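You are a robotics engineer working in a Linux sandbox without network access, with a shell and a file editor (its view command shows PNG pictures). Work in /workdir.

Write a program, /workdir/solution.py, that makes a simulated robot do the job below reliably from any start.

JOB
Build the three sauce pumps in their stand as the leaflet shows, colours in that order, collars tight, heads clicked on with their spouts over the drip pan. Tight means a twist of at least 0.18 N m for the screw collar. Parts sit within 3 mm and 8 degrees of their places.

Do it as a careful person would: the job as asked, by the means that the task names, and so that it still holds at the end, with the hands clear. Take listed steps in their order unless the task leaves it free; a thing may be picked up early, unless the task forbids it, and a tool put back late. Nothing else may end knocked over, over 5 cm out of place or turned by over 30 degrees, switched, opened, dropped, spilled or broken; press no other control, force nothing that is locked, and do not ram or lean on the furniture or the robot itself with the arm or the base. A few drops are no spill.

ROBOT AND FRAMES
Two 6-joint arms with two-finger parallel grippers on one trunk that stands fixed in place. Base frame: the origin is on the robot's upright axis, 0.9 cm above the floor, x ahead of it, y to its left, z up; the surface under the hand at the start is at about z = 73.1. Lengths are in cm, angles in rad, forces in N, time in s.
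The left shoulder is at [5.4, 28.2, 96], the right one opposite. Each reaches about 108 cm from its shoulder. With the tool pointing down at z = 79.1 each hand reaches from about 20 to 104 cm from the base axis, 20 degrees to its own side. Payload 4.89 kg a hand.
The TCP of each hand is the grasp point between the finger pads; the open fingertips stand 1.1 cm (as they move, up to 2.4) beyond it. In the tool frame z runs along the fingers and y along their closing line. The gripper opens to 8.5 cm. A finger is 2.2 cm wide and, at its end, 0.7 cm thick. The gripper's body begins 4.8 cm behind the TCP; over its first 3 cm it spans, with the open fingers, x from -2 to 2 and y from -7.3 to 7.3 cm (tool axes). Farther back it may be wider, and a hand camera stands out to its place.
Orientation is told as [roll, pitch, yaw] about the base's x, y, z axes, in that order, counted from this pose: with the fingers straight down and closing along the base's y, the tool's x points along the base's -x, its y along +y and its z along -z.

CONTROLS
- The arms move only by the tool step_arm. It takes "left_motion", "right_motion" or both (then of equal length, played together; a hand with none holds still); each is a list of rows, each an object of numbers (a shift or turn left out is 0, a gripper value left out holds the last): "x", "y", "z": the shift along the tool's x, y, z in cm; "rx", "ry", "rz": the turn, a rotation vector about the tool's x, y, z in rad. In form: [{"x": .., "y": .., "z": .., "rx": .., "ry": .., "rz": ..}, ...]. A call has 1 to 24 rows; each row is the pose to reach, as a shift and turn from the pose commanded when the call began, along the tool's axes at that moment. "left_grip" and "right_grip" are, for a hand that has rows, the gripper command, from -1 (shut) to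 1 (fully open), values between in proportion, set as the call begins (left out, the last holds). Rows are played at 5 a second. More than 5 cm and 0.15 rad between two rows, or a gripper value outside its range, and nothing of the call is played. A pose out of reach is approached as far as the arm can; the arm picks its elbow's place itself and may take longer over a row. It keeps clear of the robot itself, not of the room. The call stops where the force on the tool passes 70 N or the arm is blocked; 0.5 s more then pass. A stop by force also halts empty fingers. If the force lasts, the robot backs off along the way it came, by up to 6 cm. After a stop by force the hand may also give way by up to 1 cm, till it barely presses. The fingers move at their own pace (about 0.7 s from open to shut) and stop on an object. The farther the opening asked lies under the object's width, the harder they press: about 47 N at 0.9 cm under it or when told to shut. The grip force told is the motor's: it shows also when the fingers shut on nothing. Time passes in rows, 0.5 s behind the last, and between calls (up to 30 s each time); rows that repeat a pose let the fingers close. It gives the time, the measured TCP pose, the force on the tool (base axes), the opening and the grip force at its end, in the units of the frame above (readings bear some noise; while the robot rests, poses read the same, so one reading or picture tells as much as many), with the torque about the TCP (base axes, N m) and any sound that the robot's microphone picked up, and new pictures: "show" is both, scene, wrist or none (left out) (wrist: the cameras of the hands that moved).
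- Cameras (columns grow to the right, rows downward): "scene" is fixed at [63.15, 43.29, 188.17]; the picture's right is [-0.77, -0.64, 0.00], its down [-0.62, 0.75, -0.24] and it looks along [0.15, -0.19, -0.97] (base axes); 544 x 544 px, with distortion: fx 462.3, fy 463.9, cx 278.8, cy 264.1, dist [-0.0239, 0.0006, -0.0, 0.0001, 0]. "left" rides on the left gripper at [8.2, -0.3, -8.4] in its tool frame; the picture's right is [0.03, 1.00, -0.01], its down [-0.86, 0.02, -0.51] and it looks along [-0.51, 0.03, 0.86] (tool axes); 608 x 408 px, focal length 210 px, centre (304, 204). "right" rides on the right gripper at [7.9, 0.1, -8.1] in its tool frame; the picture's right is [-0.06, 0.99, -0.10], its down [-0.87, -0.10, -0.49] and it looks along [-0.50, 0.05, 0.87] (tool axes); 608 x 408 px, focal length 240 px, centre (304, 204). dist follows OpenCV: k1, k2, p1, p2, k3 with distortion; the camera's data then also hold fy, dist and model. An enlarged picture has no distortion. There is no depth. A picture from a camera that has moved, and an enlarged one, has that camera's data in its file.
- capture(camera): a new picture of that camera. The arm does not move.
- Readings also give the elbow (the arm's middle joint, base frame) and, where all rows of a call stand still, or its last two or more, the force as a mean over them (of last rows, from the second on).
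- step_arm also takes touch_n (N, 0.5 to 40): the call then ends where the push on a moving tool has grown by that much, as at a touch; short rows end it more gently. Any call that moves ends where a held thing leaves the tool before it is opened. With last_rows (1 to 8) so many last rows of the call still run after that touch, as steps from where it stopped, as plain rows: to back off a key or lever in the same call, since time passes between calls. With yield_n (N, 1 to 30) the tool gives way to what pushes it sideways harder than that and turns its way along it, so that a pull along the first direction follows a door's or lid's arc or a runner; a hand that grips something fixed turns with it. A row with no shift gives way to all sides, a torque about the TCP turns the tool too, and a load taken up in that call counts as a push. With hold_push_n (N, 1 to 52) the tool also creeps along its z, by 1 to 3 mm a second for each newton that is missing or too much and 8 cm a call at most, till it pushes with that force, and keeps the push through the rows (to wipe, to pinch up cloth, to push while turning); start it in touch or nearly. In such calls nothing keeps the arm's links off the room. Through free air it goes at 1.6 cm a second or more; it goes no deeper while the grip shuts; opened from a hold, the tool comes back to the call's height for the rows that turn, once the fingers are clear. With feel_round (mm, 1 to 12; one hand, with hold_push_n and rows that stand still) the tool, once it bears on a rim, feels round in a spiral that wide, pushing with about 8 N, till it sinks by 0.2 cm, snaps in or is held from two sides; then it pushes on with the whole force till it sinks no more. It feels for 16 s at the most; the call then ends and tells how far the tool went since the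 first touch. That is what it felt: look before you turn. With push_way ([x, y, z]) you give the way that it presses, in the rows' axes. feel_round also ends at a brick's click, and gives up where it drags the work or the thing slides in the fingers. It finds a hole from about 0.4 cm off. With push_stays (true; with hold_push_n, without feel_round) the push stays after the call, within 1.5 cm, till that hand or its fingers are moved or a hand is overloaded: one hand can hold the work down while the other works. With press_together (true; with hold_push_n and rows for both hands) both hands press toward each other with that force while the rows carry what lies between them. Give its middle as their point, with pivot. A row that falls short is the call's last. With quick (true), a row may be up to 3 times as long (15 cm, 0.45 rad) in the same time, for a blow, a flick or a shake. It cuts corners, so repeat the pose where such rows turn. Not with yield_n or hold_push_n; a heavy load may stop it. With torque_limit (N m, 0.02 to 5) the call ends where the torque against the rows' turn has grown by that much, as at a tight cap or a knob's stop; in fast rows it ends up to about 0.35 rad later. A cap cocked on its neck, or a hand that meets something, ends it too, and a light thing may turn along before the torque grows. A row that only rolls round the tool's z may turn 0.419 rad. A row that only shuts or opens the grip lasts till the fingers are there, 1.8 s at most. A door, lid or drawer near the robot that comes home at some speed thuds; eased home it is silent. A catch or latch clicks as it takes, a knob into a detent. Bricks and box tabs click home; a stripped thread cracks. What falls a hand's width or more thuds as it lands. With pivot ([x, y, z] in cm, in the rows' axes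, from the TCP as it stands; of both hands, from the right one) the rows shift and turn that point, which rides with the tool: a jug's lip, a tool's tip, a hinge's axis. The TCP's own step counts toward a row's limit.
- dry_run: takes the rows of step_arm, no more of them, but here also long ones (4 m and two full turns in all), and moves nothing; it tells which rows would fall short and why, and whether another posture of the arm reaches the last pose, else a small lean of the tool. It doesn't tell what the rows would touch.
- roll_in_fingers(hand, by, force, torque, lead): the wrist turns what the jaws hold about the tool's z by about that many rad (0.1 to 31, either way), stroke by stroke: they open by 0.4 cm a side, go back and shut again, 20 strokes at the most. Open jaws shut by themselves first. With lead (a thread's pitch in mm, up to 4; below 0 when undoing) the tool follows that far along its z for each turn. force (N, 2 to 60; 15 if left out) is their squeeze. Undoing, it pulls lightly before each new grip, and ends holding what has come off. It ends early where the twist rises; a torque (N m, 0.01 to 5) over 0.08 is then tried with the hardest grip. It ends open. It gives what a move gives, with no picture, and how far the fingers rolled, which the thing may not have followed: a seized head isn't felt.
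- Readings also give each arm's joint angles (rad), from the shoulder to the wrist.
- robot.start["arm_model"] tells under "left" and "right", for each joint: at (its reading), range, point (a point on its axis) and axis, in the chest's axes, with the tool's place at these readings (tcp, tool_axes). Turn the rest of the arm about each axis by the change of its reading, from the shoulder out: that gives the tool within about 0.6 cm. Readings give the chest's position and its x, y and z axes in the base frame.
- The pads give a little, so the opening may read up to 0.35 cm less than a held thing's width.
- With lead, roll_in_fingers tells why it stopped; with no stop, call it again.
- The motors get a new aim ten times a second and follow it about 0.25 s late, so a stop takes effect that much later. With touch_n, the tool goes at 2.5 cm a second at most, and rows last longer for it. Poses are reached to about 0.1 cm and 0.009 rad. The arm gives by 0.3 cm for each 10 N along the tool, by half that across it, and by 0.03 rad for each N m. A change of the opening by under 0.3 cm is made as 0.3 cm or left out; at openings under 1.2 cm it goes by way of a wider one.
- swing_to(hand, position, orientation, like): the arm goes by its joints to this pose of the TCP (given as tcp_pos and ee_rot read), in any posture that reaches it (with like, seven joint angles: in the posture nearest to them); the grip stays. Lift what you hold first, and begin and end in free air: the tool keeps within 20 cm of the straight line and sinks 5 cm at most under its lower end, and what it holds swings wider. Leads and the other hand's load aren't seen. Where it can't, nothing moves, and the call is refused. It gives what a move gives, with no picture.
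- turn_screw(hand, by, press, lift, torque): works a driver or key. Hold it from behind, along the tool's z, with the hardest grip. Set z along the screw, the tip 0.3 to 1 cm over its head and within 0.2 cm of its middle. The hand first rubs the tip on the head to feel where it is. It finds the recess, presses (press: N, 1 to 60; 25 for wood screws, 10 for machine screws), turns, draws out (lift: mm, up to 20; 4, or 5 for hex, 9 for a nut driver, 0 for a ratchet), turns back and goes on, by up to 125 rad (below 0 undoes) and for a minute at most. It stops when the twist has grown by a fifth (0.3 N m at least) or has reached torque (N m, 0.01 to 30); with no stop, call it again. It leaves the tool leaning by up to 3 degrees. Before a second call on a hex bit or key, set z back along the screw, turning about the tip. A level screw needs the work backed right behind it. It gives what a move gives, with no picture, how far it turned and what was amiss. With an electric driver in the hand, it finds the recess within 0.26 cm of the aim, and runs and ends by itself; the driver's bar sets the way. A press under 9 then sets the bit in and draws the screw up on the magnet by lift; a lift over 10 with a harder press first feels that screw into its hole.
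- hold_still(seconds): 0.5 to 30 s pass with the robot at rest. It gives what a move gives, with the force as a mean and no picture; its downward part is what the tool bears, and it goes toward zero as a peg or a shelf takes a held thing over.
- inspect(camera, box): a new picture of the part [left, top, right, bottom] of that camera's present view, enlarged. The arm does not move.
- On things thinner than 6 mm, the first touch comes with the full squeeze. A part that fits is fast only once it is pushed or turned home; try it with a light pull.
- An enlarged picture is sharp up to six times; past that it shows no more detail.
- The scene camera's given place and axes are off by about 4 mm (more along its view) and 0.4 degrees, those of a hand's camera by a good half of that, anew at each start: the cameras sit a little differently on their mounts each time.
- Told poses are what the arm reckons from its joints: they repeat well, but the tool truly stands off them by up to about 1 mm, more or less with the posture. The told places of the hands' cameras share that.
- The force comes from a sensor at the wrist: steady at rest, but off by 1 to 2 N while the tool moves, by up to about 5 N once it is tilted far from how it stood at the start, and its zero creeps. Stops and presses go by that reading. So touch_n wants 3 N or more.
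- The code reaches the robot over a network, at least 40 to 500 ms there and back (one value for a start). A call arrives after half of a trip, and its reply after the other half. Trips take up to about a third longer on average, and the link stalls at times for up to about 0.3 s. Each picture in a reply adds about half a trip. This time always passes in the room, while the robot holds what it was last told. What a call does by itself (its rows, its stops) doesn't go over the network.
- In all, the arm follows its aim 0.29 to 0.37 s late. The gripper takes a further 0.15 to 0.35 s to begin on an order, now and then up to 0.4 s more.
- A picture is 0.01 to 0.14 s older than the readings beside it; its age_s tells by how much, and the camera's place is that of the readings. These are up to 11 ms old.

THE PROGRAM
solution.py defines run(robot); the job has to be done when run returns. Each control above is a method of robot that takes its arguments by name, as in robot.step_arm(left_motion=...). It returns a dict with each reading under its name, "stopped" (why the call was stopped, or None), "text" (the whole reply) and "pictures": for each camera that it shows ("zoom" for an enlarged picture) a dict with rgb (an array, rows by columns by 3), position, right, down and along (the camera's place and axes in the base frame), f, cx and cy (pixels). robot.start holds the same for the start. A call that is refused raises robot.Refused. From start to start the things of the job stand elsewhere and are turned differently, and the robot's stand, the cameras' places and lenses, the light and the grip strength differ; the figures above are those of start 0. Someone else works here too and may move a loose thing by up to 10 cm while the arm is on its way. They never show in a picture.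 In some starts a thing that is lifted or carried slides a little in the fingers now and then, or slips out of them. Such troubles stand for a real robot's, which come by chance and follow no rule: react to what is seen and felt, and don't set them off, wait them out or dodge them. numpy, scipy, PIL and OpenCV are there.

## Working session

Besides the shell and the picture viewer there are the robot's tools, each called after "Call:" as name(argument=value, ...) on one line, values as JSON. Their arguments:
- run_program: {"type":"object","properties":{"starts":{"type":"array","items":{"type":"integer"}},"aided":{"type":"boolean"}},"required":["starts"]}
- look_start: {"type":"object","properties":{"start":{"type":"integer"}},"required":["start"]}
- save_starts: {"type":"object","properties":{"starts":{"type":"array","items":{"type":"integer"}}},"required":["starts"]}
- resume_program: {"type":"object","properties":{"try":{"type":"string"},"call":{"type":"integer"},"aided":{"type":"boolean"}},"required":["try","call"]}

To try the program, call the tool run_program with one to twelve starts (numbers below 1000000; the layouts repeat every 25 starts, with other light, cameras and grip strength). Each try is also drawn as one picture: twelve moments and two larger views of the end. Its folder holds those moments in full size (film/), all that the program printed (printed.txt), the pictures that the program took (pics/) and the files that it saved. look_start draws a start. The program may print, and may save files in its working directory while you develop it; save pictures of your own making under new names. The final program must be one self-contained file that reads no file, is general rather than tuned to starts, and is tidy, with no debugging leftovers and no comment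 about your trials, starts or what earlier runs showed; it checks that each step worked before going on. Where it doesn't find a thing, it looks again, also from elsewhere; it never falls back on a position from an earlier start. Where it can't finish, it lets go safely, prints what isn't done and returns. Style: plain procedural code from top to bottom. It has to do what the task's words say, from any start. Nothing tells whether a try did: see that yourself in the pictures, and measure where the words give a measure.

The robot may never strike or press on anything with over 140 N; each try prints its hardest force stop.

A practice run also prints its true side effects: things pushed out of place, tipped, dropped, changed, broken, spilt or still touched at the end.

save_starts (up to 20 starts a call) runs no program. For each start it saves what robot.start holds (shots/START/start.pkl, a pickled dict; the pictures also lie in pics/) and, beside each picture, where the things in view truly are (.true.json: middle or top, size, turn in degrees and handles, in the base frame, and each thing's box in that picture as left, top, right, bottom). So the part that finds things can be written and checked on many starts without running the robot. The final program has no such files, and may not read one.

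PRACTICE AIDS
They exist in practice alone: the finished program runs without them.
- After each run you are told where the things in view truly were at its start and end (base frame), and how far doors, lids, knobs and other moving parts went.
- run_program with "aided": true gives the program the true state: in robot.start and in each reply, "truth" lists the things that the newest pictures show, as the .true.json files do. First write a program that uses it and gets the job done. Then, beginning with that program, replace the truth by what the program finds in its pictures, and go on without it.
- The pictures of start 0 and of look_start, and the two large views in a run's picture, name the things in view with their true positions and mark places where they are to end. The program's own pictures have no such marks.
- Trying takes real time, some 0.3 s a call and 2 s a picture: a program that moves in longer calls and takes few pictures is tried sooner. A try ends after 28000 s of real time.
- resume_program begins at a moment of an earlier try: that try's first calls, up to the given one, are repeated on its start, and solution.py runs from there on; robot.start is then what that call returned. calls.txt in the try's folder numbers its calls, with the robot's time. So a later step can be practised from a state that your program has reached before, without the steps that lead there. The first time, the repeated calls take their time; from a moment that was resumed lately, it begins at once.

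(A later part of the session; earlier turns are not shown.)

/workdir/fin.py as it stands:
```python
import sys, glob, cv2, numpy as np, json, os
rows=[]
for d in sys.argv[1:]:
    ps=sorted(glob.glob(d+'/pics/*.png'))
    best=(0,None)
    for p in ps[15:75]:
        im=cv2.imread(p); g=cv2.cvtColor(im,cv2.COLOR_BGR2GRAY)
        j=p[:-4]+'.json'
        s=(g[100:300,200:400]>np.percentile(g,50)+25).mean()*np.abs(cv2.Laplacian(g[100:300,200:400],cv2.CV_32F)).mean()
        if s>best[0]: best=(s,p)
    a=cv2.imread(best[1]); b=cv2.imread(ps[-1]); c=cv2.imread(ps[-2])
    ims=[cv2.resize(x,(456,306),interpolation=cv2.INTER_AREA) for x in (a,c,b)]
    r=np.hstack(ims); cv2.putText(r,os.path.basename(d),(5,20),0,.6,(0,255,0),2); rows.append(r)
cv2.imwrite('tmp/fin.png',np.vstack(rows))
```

Call:
run_program(starts=[500,502,503,504,505,506,508,509])

```text
start 500: the program ran to its end; ended at 1797 s after 506 calls; force stops 0; side effects: none; picture: runs/041_start500/film.png
truly, at the start (base frame, cm): pump stand middle [90.2, 24.9, 75.5], turned 123.0 degrees; pump bottle middle [73.8, 72.5, 78.5], turned 102.0 degrees; pump barrel middle [106.5, 48.8, 74.1], turned 92.0 degrees; pump plunger middle [94.0, 61.5, 77.2], turned 73.0 degrees; name plate middle [95.6, -13.0, 75.7], turned -76.0 degrees; pump bottle middle [72.3, 53.9, 78.5], turned 16.0 degrees; pump barrel middle [79.6, 59.5, 74.1], turned 140.0 degrees; pump plunger middle [91.9, 56.6, 77.2], turned 16.0 degrees; name plate middle [92.5, -14.5, 75.7], turned -75.0 degrees; pump bottle middle [71.8, 40.8, 78.5], turned -34.0 degrees; pump barrel middle [82.5, 45.8, 74.1], turned -178.0 degrees; pump plunger middle [89.8, 51.7, 77.2], turned 37.0 degrees; name plate middle [89.3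, -15.4, 75.7], turned -75.0 degrees; drip pan middle [71.1, 23.9, 74.1], turned -93.0 degrees; screw collar middle [64.9, -1.9, 74.6], turned -111.0 degrees; pump head middle [91.1, 5.5, 74.4], turned 80.0 degrees
truly, at the end (base frame, cm): pump stand middle [75.9, 18.0, 75.5], turned -90.0 degrees; pump bottle middle [79.3, 25.8, 79.2], turned 92.0 degrees; pump barrel middle [79.5, 10.2, 80.7], turned -53.0 degrees; pump plunger middle [79.5, 10.3, 86.3], turned 57.0 degrees; name plate middle [75.8, 25.8, 77.6], turned -90.0 degrees; pump bottle middle [79.4, 18.0, 79.2], turned 1.0 degrees; pump plunger middle [79.4, 18.0, 86.3], turned 32.0 degrees; name plate middle [75.9, 18.0, 77.6], turned -88.0 degrees; pump bottle middle [79.5, 10.2, 79.2], turned 0.0 degrees; pump plunger middle [79.3, 25.8, 86.3], turned 52.0 degrees; name plate middle [75.9, 10.3, 77.6], turned -90.0 degrees; drip pan middle [71.7, 18.0, 74.8], turned -89.0 degrees; screw collar middle [79.3, 25.8, 84.9], turned 170.0 degrees; pump head middle [76.4, 25.8, 90.0], turned -90.0 degrees; screw collar middle [79.4, 18.0, 84.9], turned -108.0 degrees; pump head middle [76.4, 18.0, 90.0], turned -90.0 degrees
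the bottle is not seen under the barrel; trying again
The three pumps are built.

start 502: the program ran to its end; ended at 1376 s after 422 calls; force stops 0; side effects: none; picture: runs/041_start502/film.png
truly, at the start (base frame, cm): pump stand middle [92.6, 22.1, 77.3], turned -94.0 degrees; pump bottle middle [81.0, 54.6, 80.2], turned -84.0 degrees; pump barrel middle [98.7, 59.2, 75.8], turned -107.0 degrees; pump plunger middle [89.0, 49.6, 78.9], turned -81.0 degrees; name plate middle [97.7, -26.0, 77.5], turned -119.0 degrees; pump bottle middle [108.0, 38.9, 80.2], turned 127.0 degrees; pump barrel middle [71.1, 47.8, 75.8], turned 89.0 degrees; pump plunger middle [88.6, 44.4, 78.9], turned -17.0 degrees; name plate middle [94.8, -24.3, 77.5], turned -119.0 degrees; pump bottle middle [66.3, 37.2, 80.2], turned 175.0 degrees; pump barrel middle [78.3, 39.5, 75.8], turned -93.0 degrees; pump plunger middle [88.2, 39.2, 78.9], turned -123.0 degrees; name plate middle [91.9, -22.7, 77.5], turned -119.0 degrees; drip pan middle [71.3, 19.9, 75.9], turned 91.0 degrees; screw collar middle [73.6, -20.9, 76.4], turned -36.0 degrees; pump head middle [65.9, -7.4, 76.2], turned 172.0 degrees
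truly, at the end (base frame, cm): pump stand middle [78.0, 17.9, 77.3], turned -90.0 degrees; pump bottle middle [81.5, 25.5, 80.9], turned -90.0 degrees; pump plunger middle [81.5, 10.4, 87.8], turned -93.0 degrees; name plate middle [78.0, 25.6, 79.3], turned -90.0 degrees; pump bottle middle [81.5, 17.9, 80.9], turned 88.0 degrees; pump plunger middle [81.5, 18.0, 87.8], turned -17.0 degrees; name plate middle [78.0, 18.0, 79.3], turned -91.0 degrees; pump bottle middle [81.4, 10.4, 80.9], turned 91.0 degrees; name plate middle [77.9, 10.3, 79.3], turned -90.0 degrees; drip pan middle [73.8, 18.0, 76.6], turned 90.0 degrees; screw collar middle [81.4, 10.4, 86.5], turned -73.0 degrees; pump head middle [78.6, 25.5, 91.6], turned -91.0 degrees; screw collar middle [81.5, 25.5, 86.5], turned -42.0 degrees; pump head middle [78.6, 18.0, 91.4], turned -91.0 degrees; screw collar middle [81.5, 17.9, 86.5], turned -177.0 degrees; pump head middle [78.5, 10.4, 91.5], turned -91.0 degrees
The three pumps are built.

start 503: the program ran to its end; ended at 1394 s after 450 calls; force stops 0; side effects: none; picture: runs/041_start503/film.png
truly, at the start (base frame, cm): pump stand middle [85.9, 15.2, 77.3], turned 168.0 degrees; pump bottle middle [69.3, 54.3, 80.2], turned 157.0 degrees; pump barrel middle [78.0, 37.2, 75.9], turned 83.0 degrees; pump plunger middle [89.7, 52.5, 79.0], turned -119.0 degrees; name plate middle [86.1, -18.2, 77.5], turned -95.0 degrees; pump bottle middle [79.4, 44.9, 80.2], turned -39.0 degrees; pump barrel middle [92.1, 31.0, 75.9], turned 158.0 degrees; pump plunger middle [90.0, 47.3, 79.0], turned -101.0 degrees; name plate middle [82.8, -17.9, 77.5], turned -95.0 degrees; pump bottle middle [68.2, 46.9, 80.2], turned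 -14.0 degrees; pump barrel middle [102.3, 27.0, 75.9], turned -86.0 degrees; pump plunger middle [90.2, 42.2, 79.0], turned 67.0 degrees; name plate middle [89.4, -18.5, 77.5], turned -95.0 degrees; drip pan middle [69.3, 18.5, 75.9], turned -96.0 degrees; screw collar middle [62.5, 12.2, 76.4], turned -131.0 degrees; pump head middle [85.8, -0.8, 76.2], turned 19.0 degrees
truly, at the end (base frame, cm): pump stand middle [78.0, 18.0, 77.3], turned -90.0 degrees; pump bottle middle [81.4, 25.5, 81.0], turned 90.0 degrees; pump plunger middle [81.4, 10.4, 87.8], turned -128.0 degrees; name plate middle [78.0, 25.5, 79.4], turned -90.0 degrees; pump bottle middle [81.4, 18.0, 81.0], turned -90.0 degrees; pump plunger middle [81.4, 18.0, 87.8], turned -114.0 degrees; name plate middle [77.9, 17.9, 79.4], turned -90.0 degrees; pump bottle middle [81.4, 10.5, 81.0], turned -90.0 degrees; pump plunger middle [81.4, 25.5, 87.8], turned 66.0 degrees; name plate middle [77.9, 10.4, 79.4], turned -90.0 degrees; drip pan middle [73.8, 18.1, 76.7], turned 91.0 degrees; screw collar middle [81.4, 25.5, 86.5], turned -11.0 degrees; pump head middle [78.6, 25.5, 91.5], turned -90.0 degrees; screw collar middle [81.4, 18.0, 86.5], turned 172.0 degrees; pump head middle [78.5, 18.0, 91.5], turned -90.0 degrees; screw collar middle [81.4, 10.5, 86.5], turned -142.0 degrees
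The three pumps are built.

start 504: the program ran to its end; ended at 1586 s after 496 calls; force stops 0; side effects: none; picture: runs/041_start504/film.png
truly, at the start (base frame, cm): pump stand middle [83.1, 28.3, 76.0], turned 105.0 degrees; pump bottle middle [69.3, 71.6, 78.8], turned -87.0 degrees; pump barrel middle [60.7, 57.8, 74.5], turned -19.0 degrees; pump plunger middle [82.5, 58.6, 77.6], turned 175.0 degrees; name plate middle [88.5, -14.0, 76.1], turned -67.0 degrees; pump bottle middle [61.0, 39.6, 78.8], turned -90.0 degrees; pump barrel middle [71.0, 59.2, 74.5], turned 173.0 degrees; pump plunger middle [83.9, 53.6, 77.6], turned -12.0 degrees; name plate middle [91.1, -11.8, 76.1], turned -68.0 degrees; pump bottle middle [69.2, 45.8, 78.8], turned 38.0 degrees; pump barrel middle [74.7, 56.0, 74.5], turned 11.0 degrees; pump plunger middle [85.3, 48.6, 77.6], turned -148.0 degrees; name plate middle [85.4, -15.2, 76.1], turned -67.0 degrees; drip pan middle [66.6, 24.4, 74.5], turned -83.0 degrees; screw collar middle [84.9, 3.3, 75.1], turned -158.0 degrees; pump head middle [74.0, -15.1, 74.9], turned 125.0 degrees
truly, at the end (base frame, cm): pump stand middle [81.9, 18.0, 76.0], turned -89.0 degrees; pump bottle middle [85.3, 25.6, 79.6], turned -89.0 degrees; pump plunger middle [85.4, 10.5, 86.5], turned 145.0 degrees; name plate middle [81.8, 25.6, 78.0], turned -89.0 degrees; pump bottle middle [85.4, 18.1, 79.6], turned -90.0 degrees; pump plunger middle [85.3, 18.1, 86.5], turned -42.0 degrees; name plate middle [81.8, 18.0, 78.0], turned -89.0 degrees; pump bottle middle [85.4, 10.5, 79.6], turned -180.0 degrees; pump plunger middle [85.3, 25.6, 86.5], turned -161.0 degrees; name plate middle [81.9, 10.4, 78.0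], turned -89.0 degrees; drip pan middle [77.8, 17.8, 75.3], turned -90.0 degrees; screw collar middle [85.4, 10.5, 85.2], turned -37.0 degrees; pump head middle [82.4, 25.6, 90.1], turned -89.0 degrees; screw collar middle [85.4, 18.1, 85.2], turned 24.0 degrees; pump head middle [82.4, 18.0, 90.2], turned -89.0 degrees; screw collar middle [85.3, 25.6, 85.2], turned 83.0 degrees
the bottle slipped out of the fingers; trying again
the head slipped out of the fingers; trying again
The three pumps are built.

start 505: the program ran to its end; ended at 1323 s after 438 calls; force stops 0; side effects: none; picture: runs/041_start505/film.png
truly, at the start (base frame, cm): pump stand middle [93.8, 25.8, 76.2], turned 94.0 degrees; pump bottle middle [72.8, 45.3, 79.1], turned 34.0 degrees; pump barrel middle [80.7, 63.8, 74.7], turned 160.0 degrees; pump plunger middle [91.5, 62.3, 77.9], turned 4.0 degrees; name plate middle [88.0, -15.0, 76.4], turned -126.0 degrees; pump bottle middle [96.4, 75.7, 79.1], turned 178.0 degrees; pump barrel middle [93.7, 45.4, 74.7], turned -85.0 degrees; pump plunger middle [91.0, 56.9, 77.9], turned -24.0 degrees; name plate middle [90.7, -17.0, 76.4], turned -126.0 degrees; pump bottle middle [82.8, 53.0, 79.1], turned -163.0 degrees; pump barrel middle [79.6, 78.5, 74.7], turned 73.0 degrees; pump plunger middle [90.5, 51.6, 77.9], turned 38.0 degrees; name plate middle [85.2, -13.0, 76.4], turned -126.0 degrees; drip pan middle [77.8, 25.6, 74.7], turned -85.0 degrees; screw collar middle [70.3, -15.0, 75.2], turned -75.0 degrees; pump head middle [68.3, 18.0, 75.0], turned -164.0 degrees
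truly, at the end (base frame, cm): pump stand middle [86.0, 28.0, 76.2], turned -90.0 degrees; pump bottle middle [89.5, 35.8, 79.9], turned -3.0 degrees; pump plunger middle [89.5, 20.2, 87.0], turned 4.0 degrees; name plate middle [86.0, 35.8, 78.3], turned -89.0 degrees; pump bottle middle [89.6, 28.0, 79.9], turned -179.0 degrees; pump plunger middle [89.6, 28.0, 87.0], turned -23.0 degrees; name plate middle [85.9, 28.0, 78.3], turned -90.0 degrees; pump bottle middle [89.5, 20.2, 79.9], turned -180.0 degrees; name plate middle [85.9, 20.2, 78.3], turned -90.0 degrees; drip pan middle [81.7, 28.0, 75.5], turned -90.0 degrees; screw collar middle [89.5, 35.8, 85.7], turned 2.0 degrees; pump head middle [86.6, 35.9, 90.9], turned -91.0 degrees; screw collar middle [89.5, 20.2, 85.7], turned -2.0 degrees; pump head middle [86.6, 28.0, 90.8], turned -90.0 degrees; screw collar middle [89.6, 28.0, 85.7], turned 110.0 degrees; pump head middle [86.5, 20.2, 90.8], turned -90.0 degrees
The three pumps are built.

start 506: the program ran to its end; ended at 1470 s after 456 calls; force stops 0; side effects: none; picture: runs/041_start506/film.png
truly, at the start (base frame, cm): pump stand middle [83.6, 22.8, 76.5], turned 53.0 degrees; pump bottle middle [66.3, 49.9, 79.4], turned -110.0 degrees; pump barrel middle [94.9, 51.7, 75.1], turned 97.0 degrees; pump plunger middle [79.8, 58.8, 78.1], turned -89.0 degrees; name plate middle [73.9, -2.3, 76.7], turned -92.0 degrees; pump bottle middle [73.8, 70.3, 79.4], turned -174.0 degrees; pump barrel middle [85.1, 71.1, 75.1], turned 170.0 degrees; pump plunger middle [79.9, 53.5, 78.1], turned -28.0 degrees; name plate middle [77.2, -2.9, 76.7], turned -92.0 degrees; pump bottle middle [67.1, 42.1, 79.4], turned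 -3.0 degrees; pump barrel middle [89.9, 40.4, 75.1], turned 93.0 degrees; pump plunger middle [80.0, 48.3, 78.1], turned 151.0 degrees; name plate middle [70.6, -2.1, 76.7], turned -92.0 degrees; drip pan middle [66.2, 13.9, 75.1], turned -95.0 degrees; screw collar middle [93.7, 3.3, 75.6], turned -59.0 degrees; pump head middle [102.7, -10.5, 75.4], turned 173.0 degrees
truly, at the end (base frame, cm): pump stand middle [84.0, 24.0, 76.5], turned -90.0 degrees; pump bottle middle [87.4, 31.5, 80.1], turned -91.0 degrees; pump plunger middle [87.4, 16.4, 87.0], turned -100.0 degrees; name plate middle [83.9, 31.6, 78.6], turned -91.0 degrees; pump bottle middle [87.4, 24.0, 80.1], turned 179.0 degrees; pump plunger middle [87.4, 24.0, 87.0], turned -27.0 degrees; name plate middle [83.9, 24.0, 78.6], turned -90.0 degrees; pump bottle middle [87.4, 16.4, 80.1], turned -1.0 degrees; name plate middle [83.9, 16.4, 78.6], turned -90.0 degrees; drip pan middle [79.8, 24.0, 75.8], turned -90.0 degrees; screw collar middle [87.4, 16.4, 85.7], turned -31.0 degrees; pump head middle [84.5, 31.5, 90.7], turned -90.0 degrees; screw collar middle [87.4, 31.5, 85.7], turned -78.0 degrees; pump head middle [84.4, 24.0, 90.7], turned -90.0 degrees; screw collar middle [87.4, 24.0, 85.7], turned -41.0 degrees; pump head middle [84.5, 16.4, 90.7], turned -89.0 degrees
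The three pumps are built.

start 508: the program ran to its end; ended at 1572 s after 473 calls; force stops 0; side effects: none; picture: runs/041_start508/film.png
truly, at the start (base frame, cm): pump stand middle [87.9, 16.5, 76.9], turned -94.0 degrees; pump bottle middle [66.4, 42.3, 79.7], turned -100.0 degrees; pump barrel middle [75.4, 40.1, 75.5], turned -12.0 degrees; pump plunger middle [90.2, 50.6, 78.5], turned 141.0 degrees; name plate middle [91.7, -18.5, 77.1], turned -104.0 degrees; pump bottle middle [69.8, 53.5, 79.7], turned -109.0 degrees; pump barrel middle [84.0, 56.1, 75.5], turned -119.0 degrees; pump plunger middle [87.5, 46.2, 78.5], turned -161.0 degrees; name plate middle [95.0, -18.8, 77.1], turned -104.0 degrees; pump bottle middle [64.2, -4.9, 79.7], turned -87.0 degrees; pump barrel middle [61.9, 49.4, 75.5], turned 101.0 degrees; pump plunger middle [84.8, 41.9, 78.5], turned -130.0 degrees; name plate middle [88.7, -17.2, 77.1], turned -104.0 degrees; drip pan middle [69.1, 15.5, 75.5], turned -65.0 degrees; screw collar middle [77.9, -7.9, 76.0], turned 133.0 degrees; pump head middle [81.9, -3.1, 75.8], turned 82.0 degrees
truly, at the end (base frame, cm): pump stand middle [77.9, 16.0, 76.9], turned -90.0 degrees; pump bottle middle [81.3, 23.3, 80.5], turned -90.0 degrees; pump plunger middle [81.3, 8.5, 87.2], turned 159.0 degrees; name plate middle [77.8, 23.4, 78.9], turned 90.0 degrees; pump bottle middle [81.3, 16.0, 80.5], turned -91.0 degrees; pump plunger middle [81.3, 16.0, 87.2], turned -146.0 degrees; name plate middle [77.8, 16.0, 78.9], turned -90.0 degrees; pump bottle middle [81.3, 8.5, 80.5], turned -91.0 degrees; pump plunger middle [81.3, 23.4, 87.2], turned -102.0 degrees; name plate middle [77.9, 8.6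, 78.9], turned -90.0 degrees; drip pan middle [73.8, 15.9, 76.2], turned -90.0 degrees; screw collar middle [81.3, 8.5, 85.9], turned -106.0 degrees; pump head middle [78.5, 23.4, 90.8], turned -90.0 degrees; screw collar middle [81.3, 23.3, 85.9], turned -30.0 degrees; pump head middle [78.4, 16.0, 90.8], turned -89.0 degrees; screw collar middle [81.3, 16.0, 85.9], turned -37.0 degrees
the plate slipped out of the fingers; trying again
the barrel slipped out of the fingers; trying again
The three pumps are built.

start 509: the program ran to its end; ended at 2133 s after 662 calls; force stops 0; side effects: none; picture: runs/041_start509/film.png
truly, at the start (base frame, cm): pump stand middle [89.7, 17.7, 77.0], turned -77.0 degrees; pump bottle middle [76.5, 59.9, 79.8], turned 126.0 degrees; pump barrel middle [107.1, 52.9, 75.8], turned 88.0 degrees; pump plunger middle [95.6, 53.8, 78.6], turned 66.0 degrees; name plate middle [91.4, -20.1, 77.1], turned -103.0 degrees; pump bottle middle [100.1, 34.4, 79.8], turned 176.0 degrees; pump barrel middle [74.3, 68.3, 75.5], turned 102.0 degrees; pump plunger middle [94.5, 48.8, 78.6], turned -47.0 degrees; name plate middle [88.0, -20.0, 77.1], turned -104.0 degrees; pump bottle middle [98.0, 65.3, 79.8], turned -92.0 degrees; pump barrel middle [88.1, 36.6, 75.5], turned 100.0 degrees; pump plunger middle [93.5, 43.7, 78.6], turned 116.0 degrees; name plate middle [94.4, -21.6, 77.1], turned -104.0 degrees; drip pan middle [73.4, 30.3, 75.5], turned -86.0 degrees; screw collar middle [85.3, 0.9, 76.1], turned -169.0 degrees; pump head middle [74.2, -17.4, 75.9], turned -68.0 degrees
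truly, at the end (base frame, cm): pump stand middle [81.8, 17.9, 77.0], turned -90.0 degrees; pump bottle middle [85.3, 25.4, 80.6], turned 91.0 degrees; pump plunger middle [85.3, 10.3, 87.4], turned -115.0 degrees; name plate middle [81.8, 25.4, 79.0], turned -91.0 degrees; pump bottle middle [85.3, 17.8, 80.6], turned 179.0 degrees; name plate middle [81.8, 17.9, 79.0], turned -90.0 degrees; pump bottle middle [85.3, 10.3, 80.6], turned -90.0 degrees; pump plunger middle [85.3, 17.8, 87.4], turned -30.0 degrees; name plate middle [81.8, 10.3, 79.0], turned 90.0 degrees; drip pan middle [77.8, 17.9, 76.3], turned -90.0 degrees; screw collar middle [85.3, 17.8, 86.1], turned -121.0 degrees; pump head middle [82.4, 25.4, 91.1], turned -90.0 degrees; screw collar middle [85.3, 10.3, 86.1], turned 41.0 degrees; pump head middle [82.4, 17.8, 91.1], turned -91.0 degrees; screw collar middle [85.3, 25.4, 86.1], turned -98.0 degrees; pump head middle [82.4, 10.3, 91.1], turned -89.0 degrees
the stand slipped out of the fingers; trying again
the plate slipped out of the fingers; trying again
the rack is askew in the fingers; trying again
the rack slipped out of the fingers; trying again
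the rack is not where it was seen; trying again
the barrel slipped out of the fingers; trying again
The three pumps are built.
```

```bash
cd /workdir
python3 fin.py runs/041_start500 runs/041_start502 runs/041_start503 runs/041_start504 && cp tmp/fin.png tmp/fin_a.png && python3 fin.py runs/041_start505 runs/041_start506 runs/041_start508 runs/041_start509 && cp tmp/fin.png tmp/fin_b.png
```

```text
(no output)
```

View /workdir/tmp/fin_a.png

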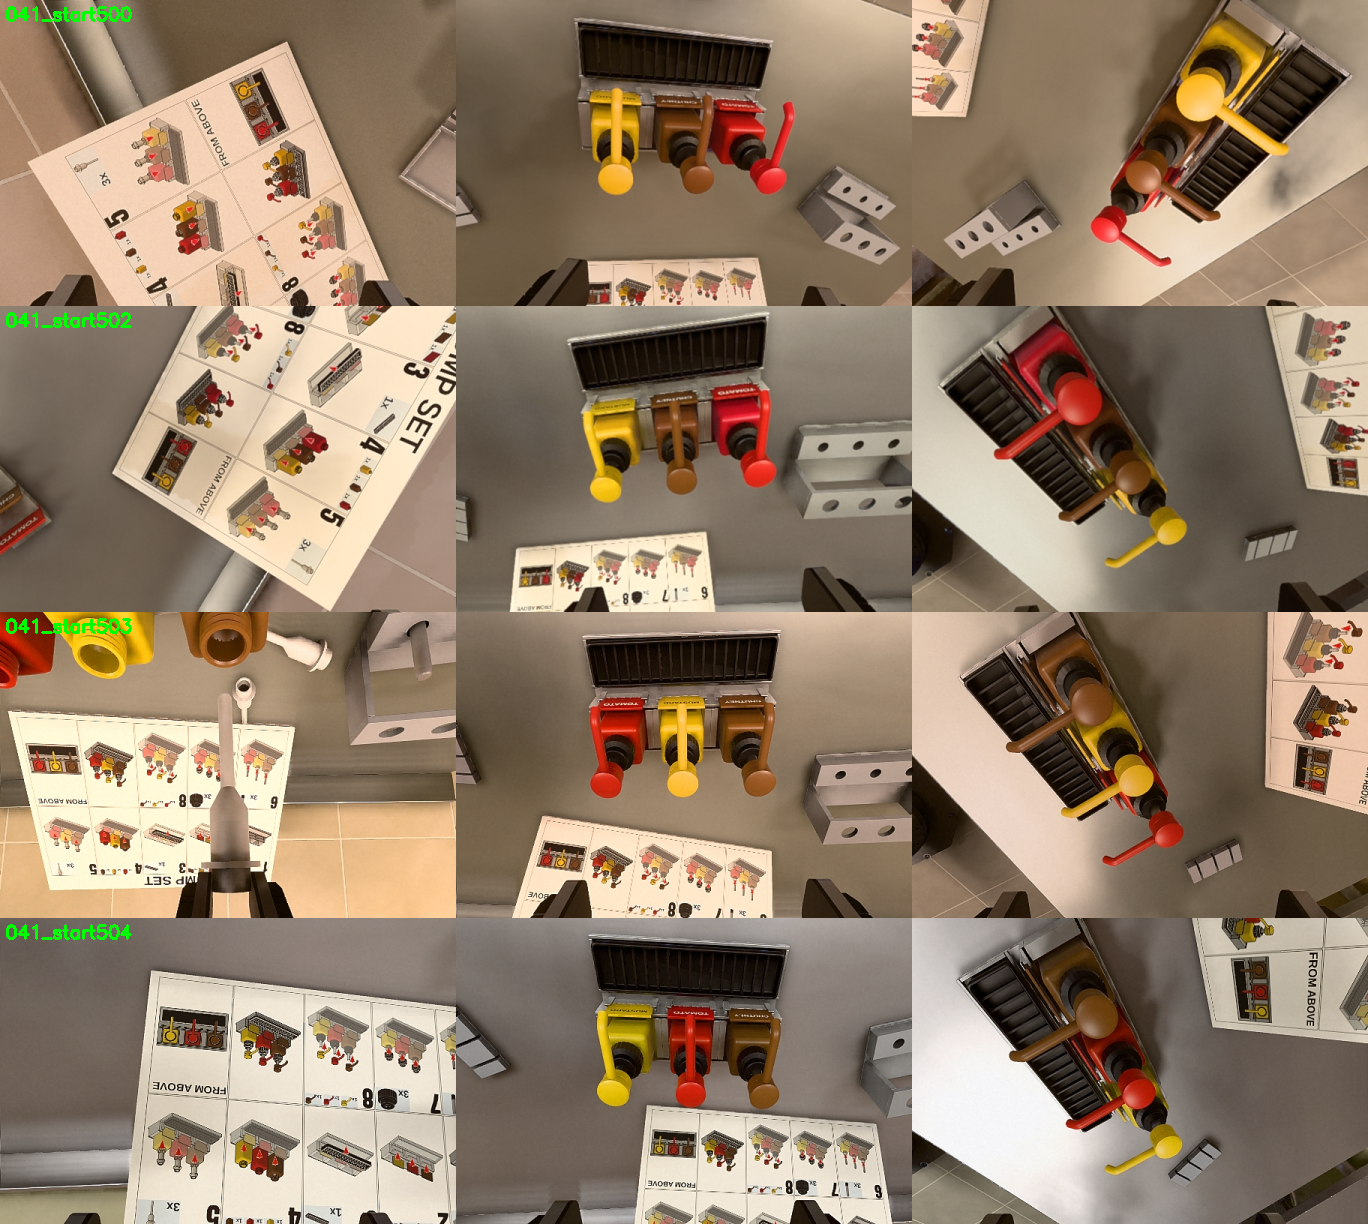

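View /workdir/tmp/fin_b.png

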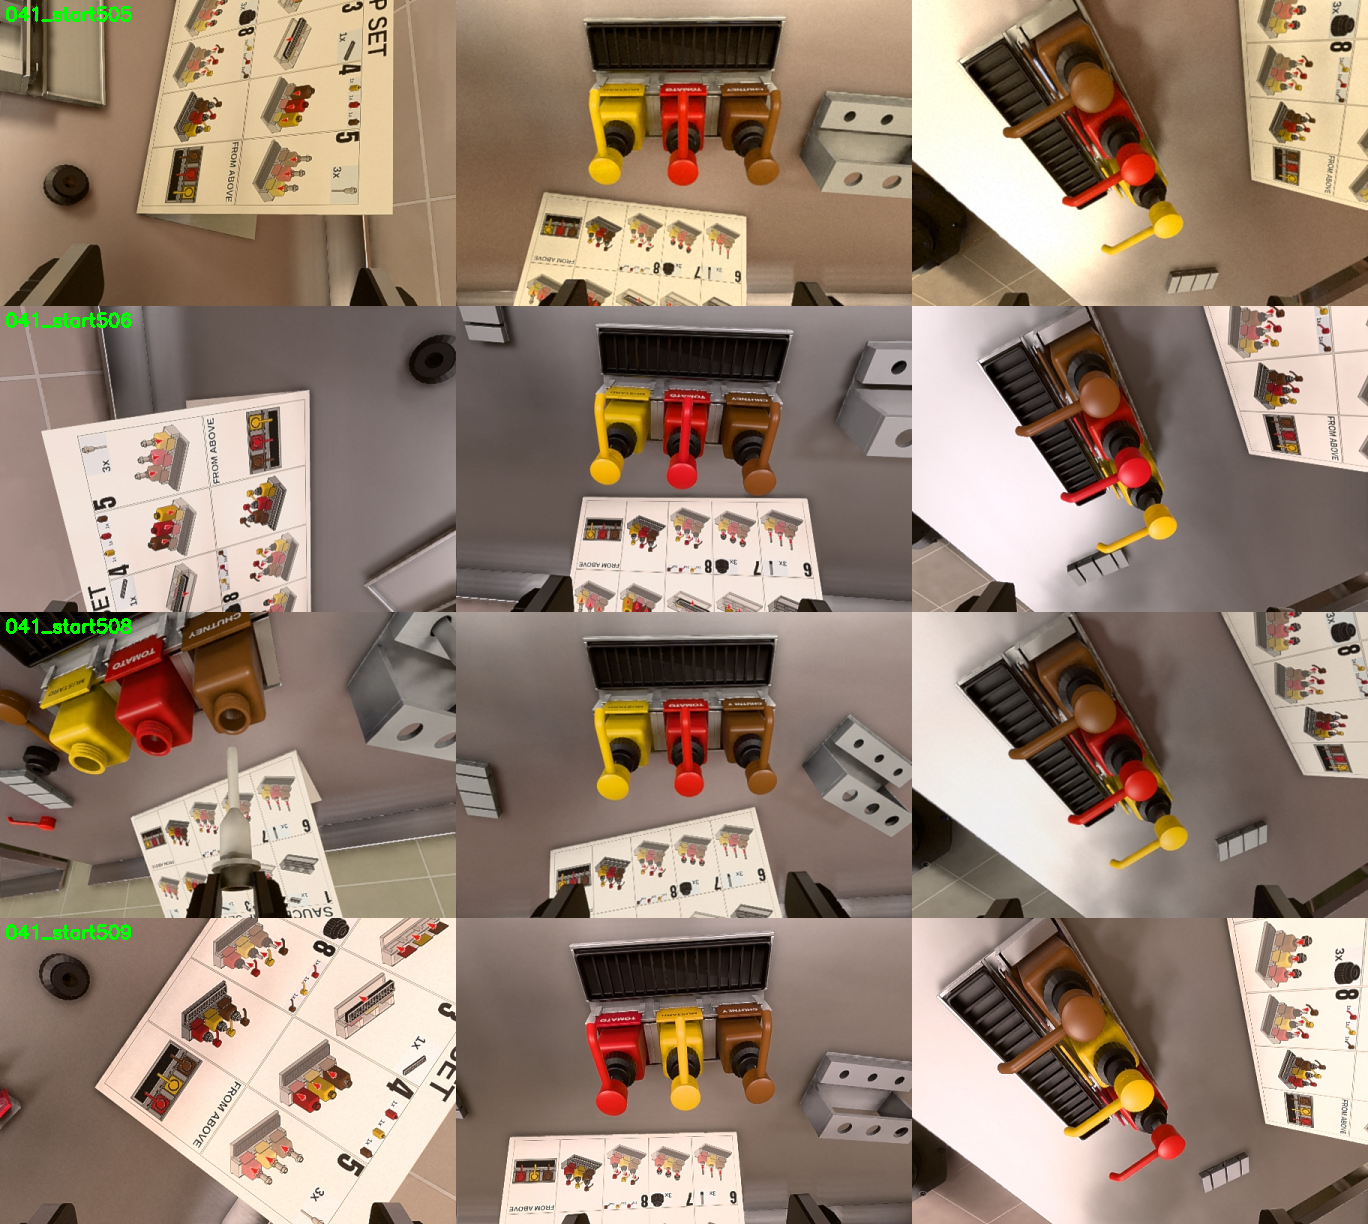

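Call:
run_program(starts=[510,512,513,515,517,518,520])

```text
start 510: the program ran to its end; ended at 1480 s after 462 calls; force stops 0; side effects: none; picture: runs/042_start510/film.png
truly, at the start (base frame, cm): pump stand middle [88.9, 6.1, 76.3], turned 176.0 degrees; pump bottle middle [76.6, 38.1, 79.2], turned 67.0 degrees; pump barrel middle [70.4, 52.4, 74.9], turned -24.0 degrees; pump plunger middle [86.0, 48.0, 78.0], turned 136.0 degrees; name plate middle [92.6, -17.9, 76.5], turned -95.0 degrees; pump bottle middle [66.2, 38.5, 79.2], turned 163.0 degrees; pump barrel middle [98.7, 25.7, 74.9], turned -121.0 degrees; pump plunger middle [87.0, 42.8, 78.0], turned 122.0 degrees; name plate middle [89.3, -17.9, 76.5], turned -93.0 degrees; pump bottle middle [101.3, 49.1, 79.2], turned 69.0 degrees; pump barrel middle [81.4, 60.9, 74.9], turned -8.0 degrees; pump plunger middle [88.0, 37.6, 78.0], turned 82.0 degrees; name plate middle [96.0, -18.3, 76.5], turned -93.0 degrees; drip pan middle [69.7, 18.2, 74.9], turned 88.0 degrees; screw collar middle [67.2, -8.3, 75.4], turned -55.0 degrees; pump head middle [77.1, -12.1, 75.2], turned -168.0 degrees
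truly, at the end (base frame, cm): pump stand middle [78.0, 13.9, 76.3], turned -90.0 degrees; pump bottle middle [81.6, 21.6, 80.0], turned 90.0 degrees; pump plunger middle [81.5, 13.8, 87.0], turned 118.0 degrees; name plate middle [78.0, 21.6, 78.4], turned -90.0 degrees; pump bottle middle [81.5, 13.9, 80.0], turned 180.0 degrees; pump barrel middle [81.5, 6.1, 81.4], turned 142.0 degrees; pump plunger middle [81.5, 21.6, 87.0], turned 104.0 degrees; name plate middle [78.0, 13.9, 78.4], turned -90.0 degrees; pump bottle middle [81.5, 6.2, 80.0], turned 90.0 degrees; pump plunger middle [81.5, 6.2, 87.0], turned 47.0 degrees; name plate middle [78.0, 6.2, 78.4], turned -90.0 degrees; drip pan middle [73.9, 13.9, 75.6], turned 90.0 degrees; screw collar middle [81.6, 21.6, 85.6], turned 1.0 degrees; pump head middle [78.6, 21.5, 90.7], turned -90.0 degrees; screw collar middle [81.5, 13.9, 85.6], turned -123.0 degrees; pump head middle [78.5, 13.8, 90.7], turned -91.0 degrees
The three pumps are built.

start 512: the program ran to its end; ended at 1442 s after 457 calls; force stops 0; side effects: none; picture: runs/042_start512/film.png
truly, at the start (base frame, cm): pump stand middle [83.8, 16.4, 76.8], turned -111.0 degrees; pump bottle middle [78.0, 35.6, 79.8], turned 5.0 degrees; pump barrel middle [81.3, 46.3, 75.3], turned -178.0 degrees; pump plunger middle [91.4, 57.1, 78.5], turned 92.0 degrees; name plate middle [76.7, -12.9, 77.0], turned -112.0 degrees; pump bottle middle [72.7, 51.0, 79.8], turned -105.0 degrees; pump barrel middle [61.5, 50.9, 75.3], turned 151.0 degrees; pump plunger middle [89.2, 52.2, 78.5], turned 6.0 degrees; name plate middle [80.2, -13.4, 77.0], turned -113.0 degrees; pump bottle middle [87.7, 35.9, 79.8], turned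 -19.0 degrees; pump barrel middle [96.9, 28.8, 75.3], turned 35.0 degrees; pump plunger middle [87.0, 47.2, 78.5], turned -44.0 degrees; name plate middle [83.1, -15.5, 77.0], turned -112.0 degrees; drip pan middle [67.9, 22.8, 75.3], turned -88.0 degrees; screw collar middle [68.8, -2.7, 75.9], turned -159.0 degrees; pump head middle [103.9, -18.6, 75.7], turned 5.0 degrees
truly, at the end (base frame, cm): pump stand middle [82.0, 16.0, 76.8], turned -90.0 degrees; pump bottle middle [85.6, 23.9, 80.6], turned -1.0 degrees; name plate middle [81.9, 23.8, 79.0], turned -90.0 degrees; pump bottle middle [85.6, 16.0, 80.6], turned -90.0 degrees; pump plunger middle [85.5, 16.0, 87.8], turned 22.0 degrees; name plate middle [81.9, 16.0, 79.0], turned -90.0 degrees; pump bottle middle [85.5, 8.2, 80.6], turned 0.0 degrees; pump plunger middle [85.6, 23.9, 87.7], turned -27.0 degrees; name plate middle [81.9, 8.3, 79.0], turned -91.0 degrees; drip pan middle [77.7, 16.0, 76.1], turned -90.0 degrees; screw collar middle [85.6, 16.0, 86.4], turned 82.0 degrees; pump head middle [82.6, 23.9, 91.6], turned -90.0 degrees; screw collar middle [85.5, 8.2, 86.4], turned 137.0 degrees; pump head middle [82.5, 16.0, 91.6], turned -90.0 degrees; screw collar middle [85.6, 23.9, 86.4], turned 147.0 degrees; pump head middle [82.5, 8.3, 91.6], turned -91.0 degrees
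The three pumps are built.

start 513: the program ran to its end; ended at 1373 s after 434 calls; force stops 0; side effects: none; picture: runs/042_start513/film.png
truly, at the start (base frame, cm): pump stand middle [91.3, 22.3, 75.6], turned -67.0 degrees; pump bottle middle [85.6, 63.0, 78.5], turned 7.0 degrees; pump barrel middle [74.1, 54.5, 74.2], turned -98.0 degrees; pump plunger middle [86.8, 51.0, 77.3], turned -32.0 degrees; name plate middle [78.5, -9.5, 75.8], turned -63.0 degrees; pump bottle middle [75.5, 65.9, 78.5], turned 166.0 degrees; pump barrel middle [68.8, 48.6, 74.2], turned 87.0 degrees; pump plunger middle [87.9, 46.0, 77.3], turned 62.0 degrees; name plate middle [81.6, -8.4, 75.8], turned -62.0 degrees; pump bottle middle [72.5, 39.9, 78.5], turned -56.0 degrees; pump barrel middle [94.6, 64.0, 74.2], turned -18.0 degrees; pump plunger middle [88.9, 41.0, 77.3], turned -13.0 degrees; name plate middle [75.6, -10.9, 75.8], turned -63.0 degrees; drip pan middle [70.4, 23.7, 74.2], turned -92.0 degrees; screw collar middle [96.7, 3.7, 74.7], turned -110.0 degrees; pump head middle [62.6, 16.4, 74.6], turned -6.0 degrees
truly, at the end (base frame, cm): pump stand middle [83.9, 20.0, 75.6], turned -90.0 degrees; pump bottle middle [87.2, 27.4, 79.2], turned 0.0 degrees; pump plunger middle [87.4, 12.6, 86.0], turned -70.0 degrees; name plate middle [83.8, 27.5, 77.7], turned -90.0 degrees; pump bottle middle [87.3, 20.0, 79.2], turned -179.0 degrees; name plate middle [83.8, 20.0, 77.7], turned -90.0 degrees; pump bottle middle [87.3, 12.6, 79.2], turned -180.0 degrees; pump plunger middle [87.3, 20.0, 86.0], turned -28.0 degrees; name plate middle [83.8, 12.5, 77.7], turned -90.0 degrees; drip pan middle [79.8, 20.0, 75.0], turned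 -90.0 degrees; screw collar middle [87.3, 12.6, 84.7], turned -33.0 degrees; pump head middle [84.4, 27.4, 89.6], turned -90.0 degrees; screw collar middle [87.2, 27.4, 84.7], turned -64.0 degrees; pump head middle [84.4, 20.0, 89.6], turned -90.0 degrees; screw collar middle [87.3, 20.0, 84.7], turned -71.0 degrees; pump head middle [84.5, 12.5, 89.7], turned -89.0 degrees
The three pumps are built.

start 515: the program ran to its end; ended at 1656 s after 511 calls; force stops 0; side effects: none; picture: runs/042_start515/film.png
truly, at the start (base frame, cm): pump stand middle [82.8, -6.2, 76.6], turned 104.0 degrees; pump bottle middle [107.3, 17.1, 79.4], turned -175.0 degrees; pump barrel middle [79.4, 26.1, 75.2], turned -172.0 degrees; pump plunger middle [87.9, 34.0, 78.2], turned -63.0 degrees; name plate middle [76.4, -38.7, 76.8], turned -73.0 degrees; pump bottle middle [73.5, 48.5, 79.4], turned 10.0 degrees; pump barrel middle [92.0, 9.1, 75.2], turned 55.0 degrees; pump plunger middle [87.1, 29.0, 78.2], turned 149.0 degrees; name plate middle [73.3, -39.6, 76.8], turned -73.0 degrees; pump bottle middle [69.1, 26.1, 79.4], turned -127.0 degrees; pump barrel middle [100.9, 6.9, 75.2], turned -125.0 degrees; pump plunger middle [86.3, 24.0, 78.2], turned 36.0 degrees; name plate middle [70.2, -40.6, 76.8], turned -73.0 degrees; drip pan middle [67.7, -6.1, 75.2], turned -72.0 degrees; screw collar middle [59.5, -2.0, 75.7], turned 120.0 degrees; pump head middle [83.5, -27.0, 75.5], turned 38.0 degrees
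truly, at the end (base frame, cm): pump stand middle [75.9, -2.0, 76.6], turned -90.0 degrees; pump bottle middle [79.3, 5.4, 80.2], turned -180.0 degrees; pump plunger middle [79.3, -9.3, 86.9], turned -80.0 degrees; name plate middle [75.9, 5.5, 78.6], turned -90.0 degrees; pump bottle middle [79.2, -2.0, 80.2], turned -91.0 degrees; pump barrel middle [79.3, -2.0, 81.5], turned 98.0 degrees; pump plunger middle [79.3, -2.0, 86.9], turned 135.0 degrees; name plate middle [75.8, -1.9, 78.6], turned -90.0 degrees; pump bottle middle [79.3, -9.4, 80.2], turned 179.0 degrees; pump plunger middle [79.3, 5.4, 86.9], turned 19.0 degrees; name plate middle [75.9, -9.4, 78.6], turned -90.0 degrees; drip pan middle [71.9, -2.1, 75.9], turned -90.0 degrees; screw collar middle [79.3, 5.4, 85.6], turned 130.0 degrees; pump head middle [76.5, 5.4, 90.5], turned -90.0 degrees; screw collar middle [79.3, -9.4, 85.6], turned 110.0 degrees; pump head middle [76.4, -2.0, 90.5], turned -90.0 degrees
the bottle slipped out of the fingers; trying again
a head is not home; trying again
The three pumps are built.

start 517: the program ran to its end; ended at 2706 s after 821 calls; force stops 0; side effects: none; picture: runs/042_start517/film.png
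truly, at the start (base frame, cm): pump stand middle [89.7, 26.4, 77.3], turned -179.0 degrees; pump bottle middle [75.3, 65.9, 80.2], turned -128.0 degrees; pump barrel middle [105.8, 40.8, 75.8], turned 24.0 degrees; pump plunger middle [90.3, 51.2, 78.9], turned 176.0 degrees; name plate middle [87.6, -22.5, 77.4], turned -99.0 degrees; pump bottle middle [76.9, 46.4, 80.2], turned 53.0 degrees; pump barrel middle [70.6, 37.3, 75.8], turned -31.0 degrees; pump plunger middle [91.0, 45.9, 78.9], turned -171.0 degrees; name plate middle [84.2, -21.9, 77.4], turned -99.0 degrees; pump bottle middle [81.4, 57.8, 80.2], turned -3.0 degrees; pump barrel middle [109.3, 50.9, 75.8], turned 90.0 degrees; pump plunger middle [91.8, 40.6, 78.9], turned 2.0 degrees; name plate middle [80.9, -21.4, 77.4], turned -99.0 degrees; drip pan middle [68.3, 14.8, 75.8], turned -98.0 degrees; screw collar middle [99.4, 2.8, 76.3], turned 138.0 degrees; pump head middle [82.4, 3.3, 76.1], turned -124.0 degrees
truly, at the end (base frame, cm): pump stand middle [84.0, 22.0, 77.3], turned -90.0 degrees; pump bottle middle [87.5, 29.8, 81.0], turned -180.0 degrees; pump barrel middle [87.4, 22.0, 82.4], turned -104.0 degrees; pump plunger middle [76.6, 42.4, 77.5], turned 113.0 degrees; name plate middle [83.9, 29.8, 79.4], turned -90.0 degrees; pump bottle middle [87.5, 22.0, 81.0], turned 0.0 degrees; pump barrel middle [87.5, 29.7, 82.4], turned 18.0 degrees; pump plunger middle [87.4, 14.4, 88.0], turned 46.0 degrees; name plate middle [83.9, 22.0, 79.4], turned -90.0 degrees; pump bottle middle [87.4, 14.3, 81.0], turned 0.0 degrees; pump barrel middle [87.4, 14.4, 82.4], turned 56.0 degrees; pump plunger middle [87.4, 22.0, 88.0], turned -6.0 degrees; name plate middle [83.9, 14.3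, 79.4], turned -90.0 degrees; drip pan middle [79.7, 22.0, 76.6], turned -90.0 degrees; screw collar middle [99.4, 2.8, 76.3], turned 138.0 degrees; pump head middle [82.4, 3.3, 76.1], turned -124.0 degrees
the plunger does not go in; trying again
a plunger is lost
a plunger is not home; trying again
a plunger is lost
a plunger is not home; trying again
a plunger is lost
Not done: the step with the plunger; the step with the collar; the step with the head; the last check; clearing the hands

start 518: the program ran to its end; ended at 1431 s after 459 calls; force stops 0; side effects: none; picture: runs/042_start518/film.png
truly, at the start (base frame, cm): pump stand middle [88.2, 16.4, 75.7], turned 172.0 degrees; pump bottle middle [89.6, 38.3, 78.7], turned -102.0 degrees; pump barrel middle [81.9, 53.4, 74.2], turned -38.0 degrees; pump plunger middle [93.3, 59.9, 77.4], turned -154.0 degrees; name plate middle [80.2, -12.0, 75.9], turned -109.0 degrees; pump bottle middle [71.5, 49.3, 78.7], turned -30.0 degrees; pump barrel middle [96.1, 39.6, 74.2], turned -30.0 degrees; pump plunger middle [93.6, 54.5, 77.4], turned -43.0 degrees; name plate middle [76.3, -12.5, 75.9], turned -109.0 degrees; pump bottle middle [70.0, 71.7, 78.7], turned 51.0 degrees; pump barrel middle [81.6, 40.8, 74.2], turned 10.0 degrees; pump plunger middle [94.0, 49.1, 77.4], turned 130.0 degrees; name plate middle [83.1, -14.0, 75.9], turned -108.0 degrees; drip pan middle [83.0, 29.5, 74.2], turned 176.0 degrees; screw collar middle [66.4, 29.1, 74.7], turned -109.0 degrees; pump head middle [97.1, -26.7, 74.5], turned 81.0 degrees
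truly, at the end (base frame, cm): pump stand middle [76.0, 10.0, 75.7], turned -90.0 degrees; pump bottle middle [79.6, 17.9, 79.5], turned -90.0 degrees; pump plunger middle [79.5, 2.1, 86.6], turned -180.0 degrees; name plate middle [75.9, 17.8, 77.8], turned -90.0 degrees; pump bottle middle [79.6, 10.0, 79.5], turned -90.0 degrees; pump plunger middle [79.6, 10.0, 86.6], turned -61.0 degrees; name plate middle [75.9, 10.0, 77.8], turned -90.0 degrees; pump bottle middle [79.5, 2.1, 79.5], turned 2.0 degrees; pump plunger middle [79.6, 17.9, 86.6], turned 120.0 degrees; name plate middle [76.0, 2.2, 77.8], turned -90.0 degrees; drip pan middle [71.6, 10.1, 75.0], turned 89.0 degrees; screw collar middle [79.6, 17.9, 85.3], turned -60.0 degrees; pump head middle [76.6, 17.9, 90.4], turned -90.0 degrees; screw collar middle [79.6, 10.0, 85.2], turned 179.0 degrees; pump head middle [76.5, 10.0, 90.4], turned -90.0 degrees; screw collar middle [79.5, 2.1, 85.2], turned 45.0 degrees
The three pumps are built.

start 520: the program ran to its end; ended at 1757 s after 491 calls; force stops 0; side effects: none; picture: runs/042_start520/film.png
truly, at the start (base frame, cm): pump stand middle [87.4, 28.2, 76.9], turned -166.0 degrees; pump bottle middle [98.8, 53.7, 79.9], turned 67.0 degrees; pump barrel middle [63.1, 30.4, 75.4], turned 109.0 degrees; pump plunger middle [82.1, 53.7, 78.6], turned 143.0 degrees; name plate middle [92.6, -17.7, 77.1], turned -87.0 degrees; pump bottle middle [62.2, 58.9, 79.9], turned 139.0 degrees; pump barrel middle [72.4, 37.8, 75.4], turned -176.0 degrees; pump plunger middle [80.7, 48.4, 78.6], turned -167.0 degrees; name plate middle [89.1, -17.9, 77.1], turned -87.0 degrees; pump bottle middle [68.7, 50.5, 79.9], turned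 -48.0 degrees; pump barrel middle [86.1, 63.1, 75.4], turned -119.0 degrees; pump plunger middle [79.2, 43.1, 78.6], turned -156.0 degrees; name plate middle [85.7, -18.5, 77.1], turned -88.0 degrees; drip pan middle [86.6, 15.4, 75.4], turned -164.0 degrees; screw collar middle [97.5, -5.0, 75.9], turned -22.0 degrees; pump head middle [68.3, 1.9, 75.7], turned 90.0 degrees
truly, at the end (base frame, cm): pump stand middle [78.1, 8.0, 76.9], turned -90.0 degrees; pump bottle middle [81.6, 16.0, 80.7], turned 90.0 degrees; pump plunger middle [81.7, 0.1, 88.0], turned 137.0 degrees; name plate middle [77.9, 16.0, 79.1], turned -90.0 degrees; pump bottle middle [81.7, 8.0, 80.7], turned 0.0 degrees; pump plunger middle [81.7, 8.0, 88.0], turned -170.0 degrees; name plate middle [78.0, 8.0, 79.1], turned -90.0 degrees; pump bottle middle [81.7, 0.2, 80.7], turned -89.0 degrees; pump plunger middle [81.6, 16.0, 88.0], turned -159.0 degrees; name plate middle [78.1, 0.1, 79.1], turned -90.0 degrees; drip pan middle [73.8, 7.9, 76.2], turned 90.0 degrees; screw collar middle [81.7, 0.2, 86.6], turned -180.0 degrees; pump head middle [78.6, 16.0, 91.9], turned -90.0 degrees; screw collar middle [81.7, 8.0, 86.6], turned -106.0 degrees; pump head middle [78.6, 8.0, 91.8], turned -89.0 degrees; screw collar middle [81.6, 16.0, 86.6], turned 112.0 degrees
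the head is not where it was seen; trying again
The three pumps are built.
```

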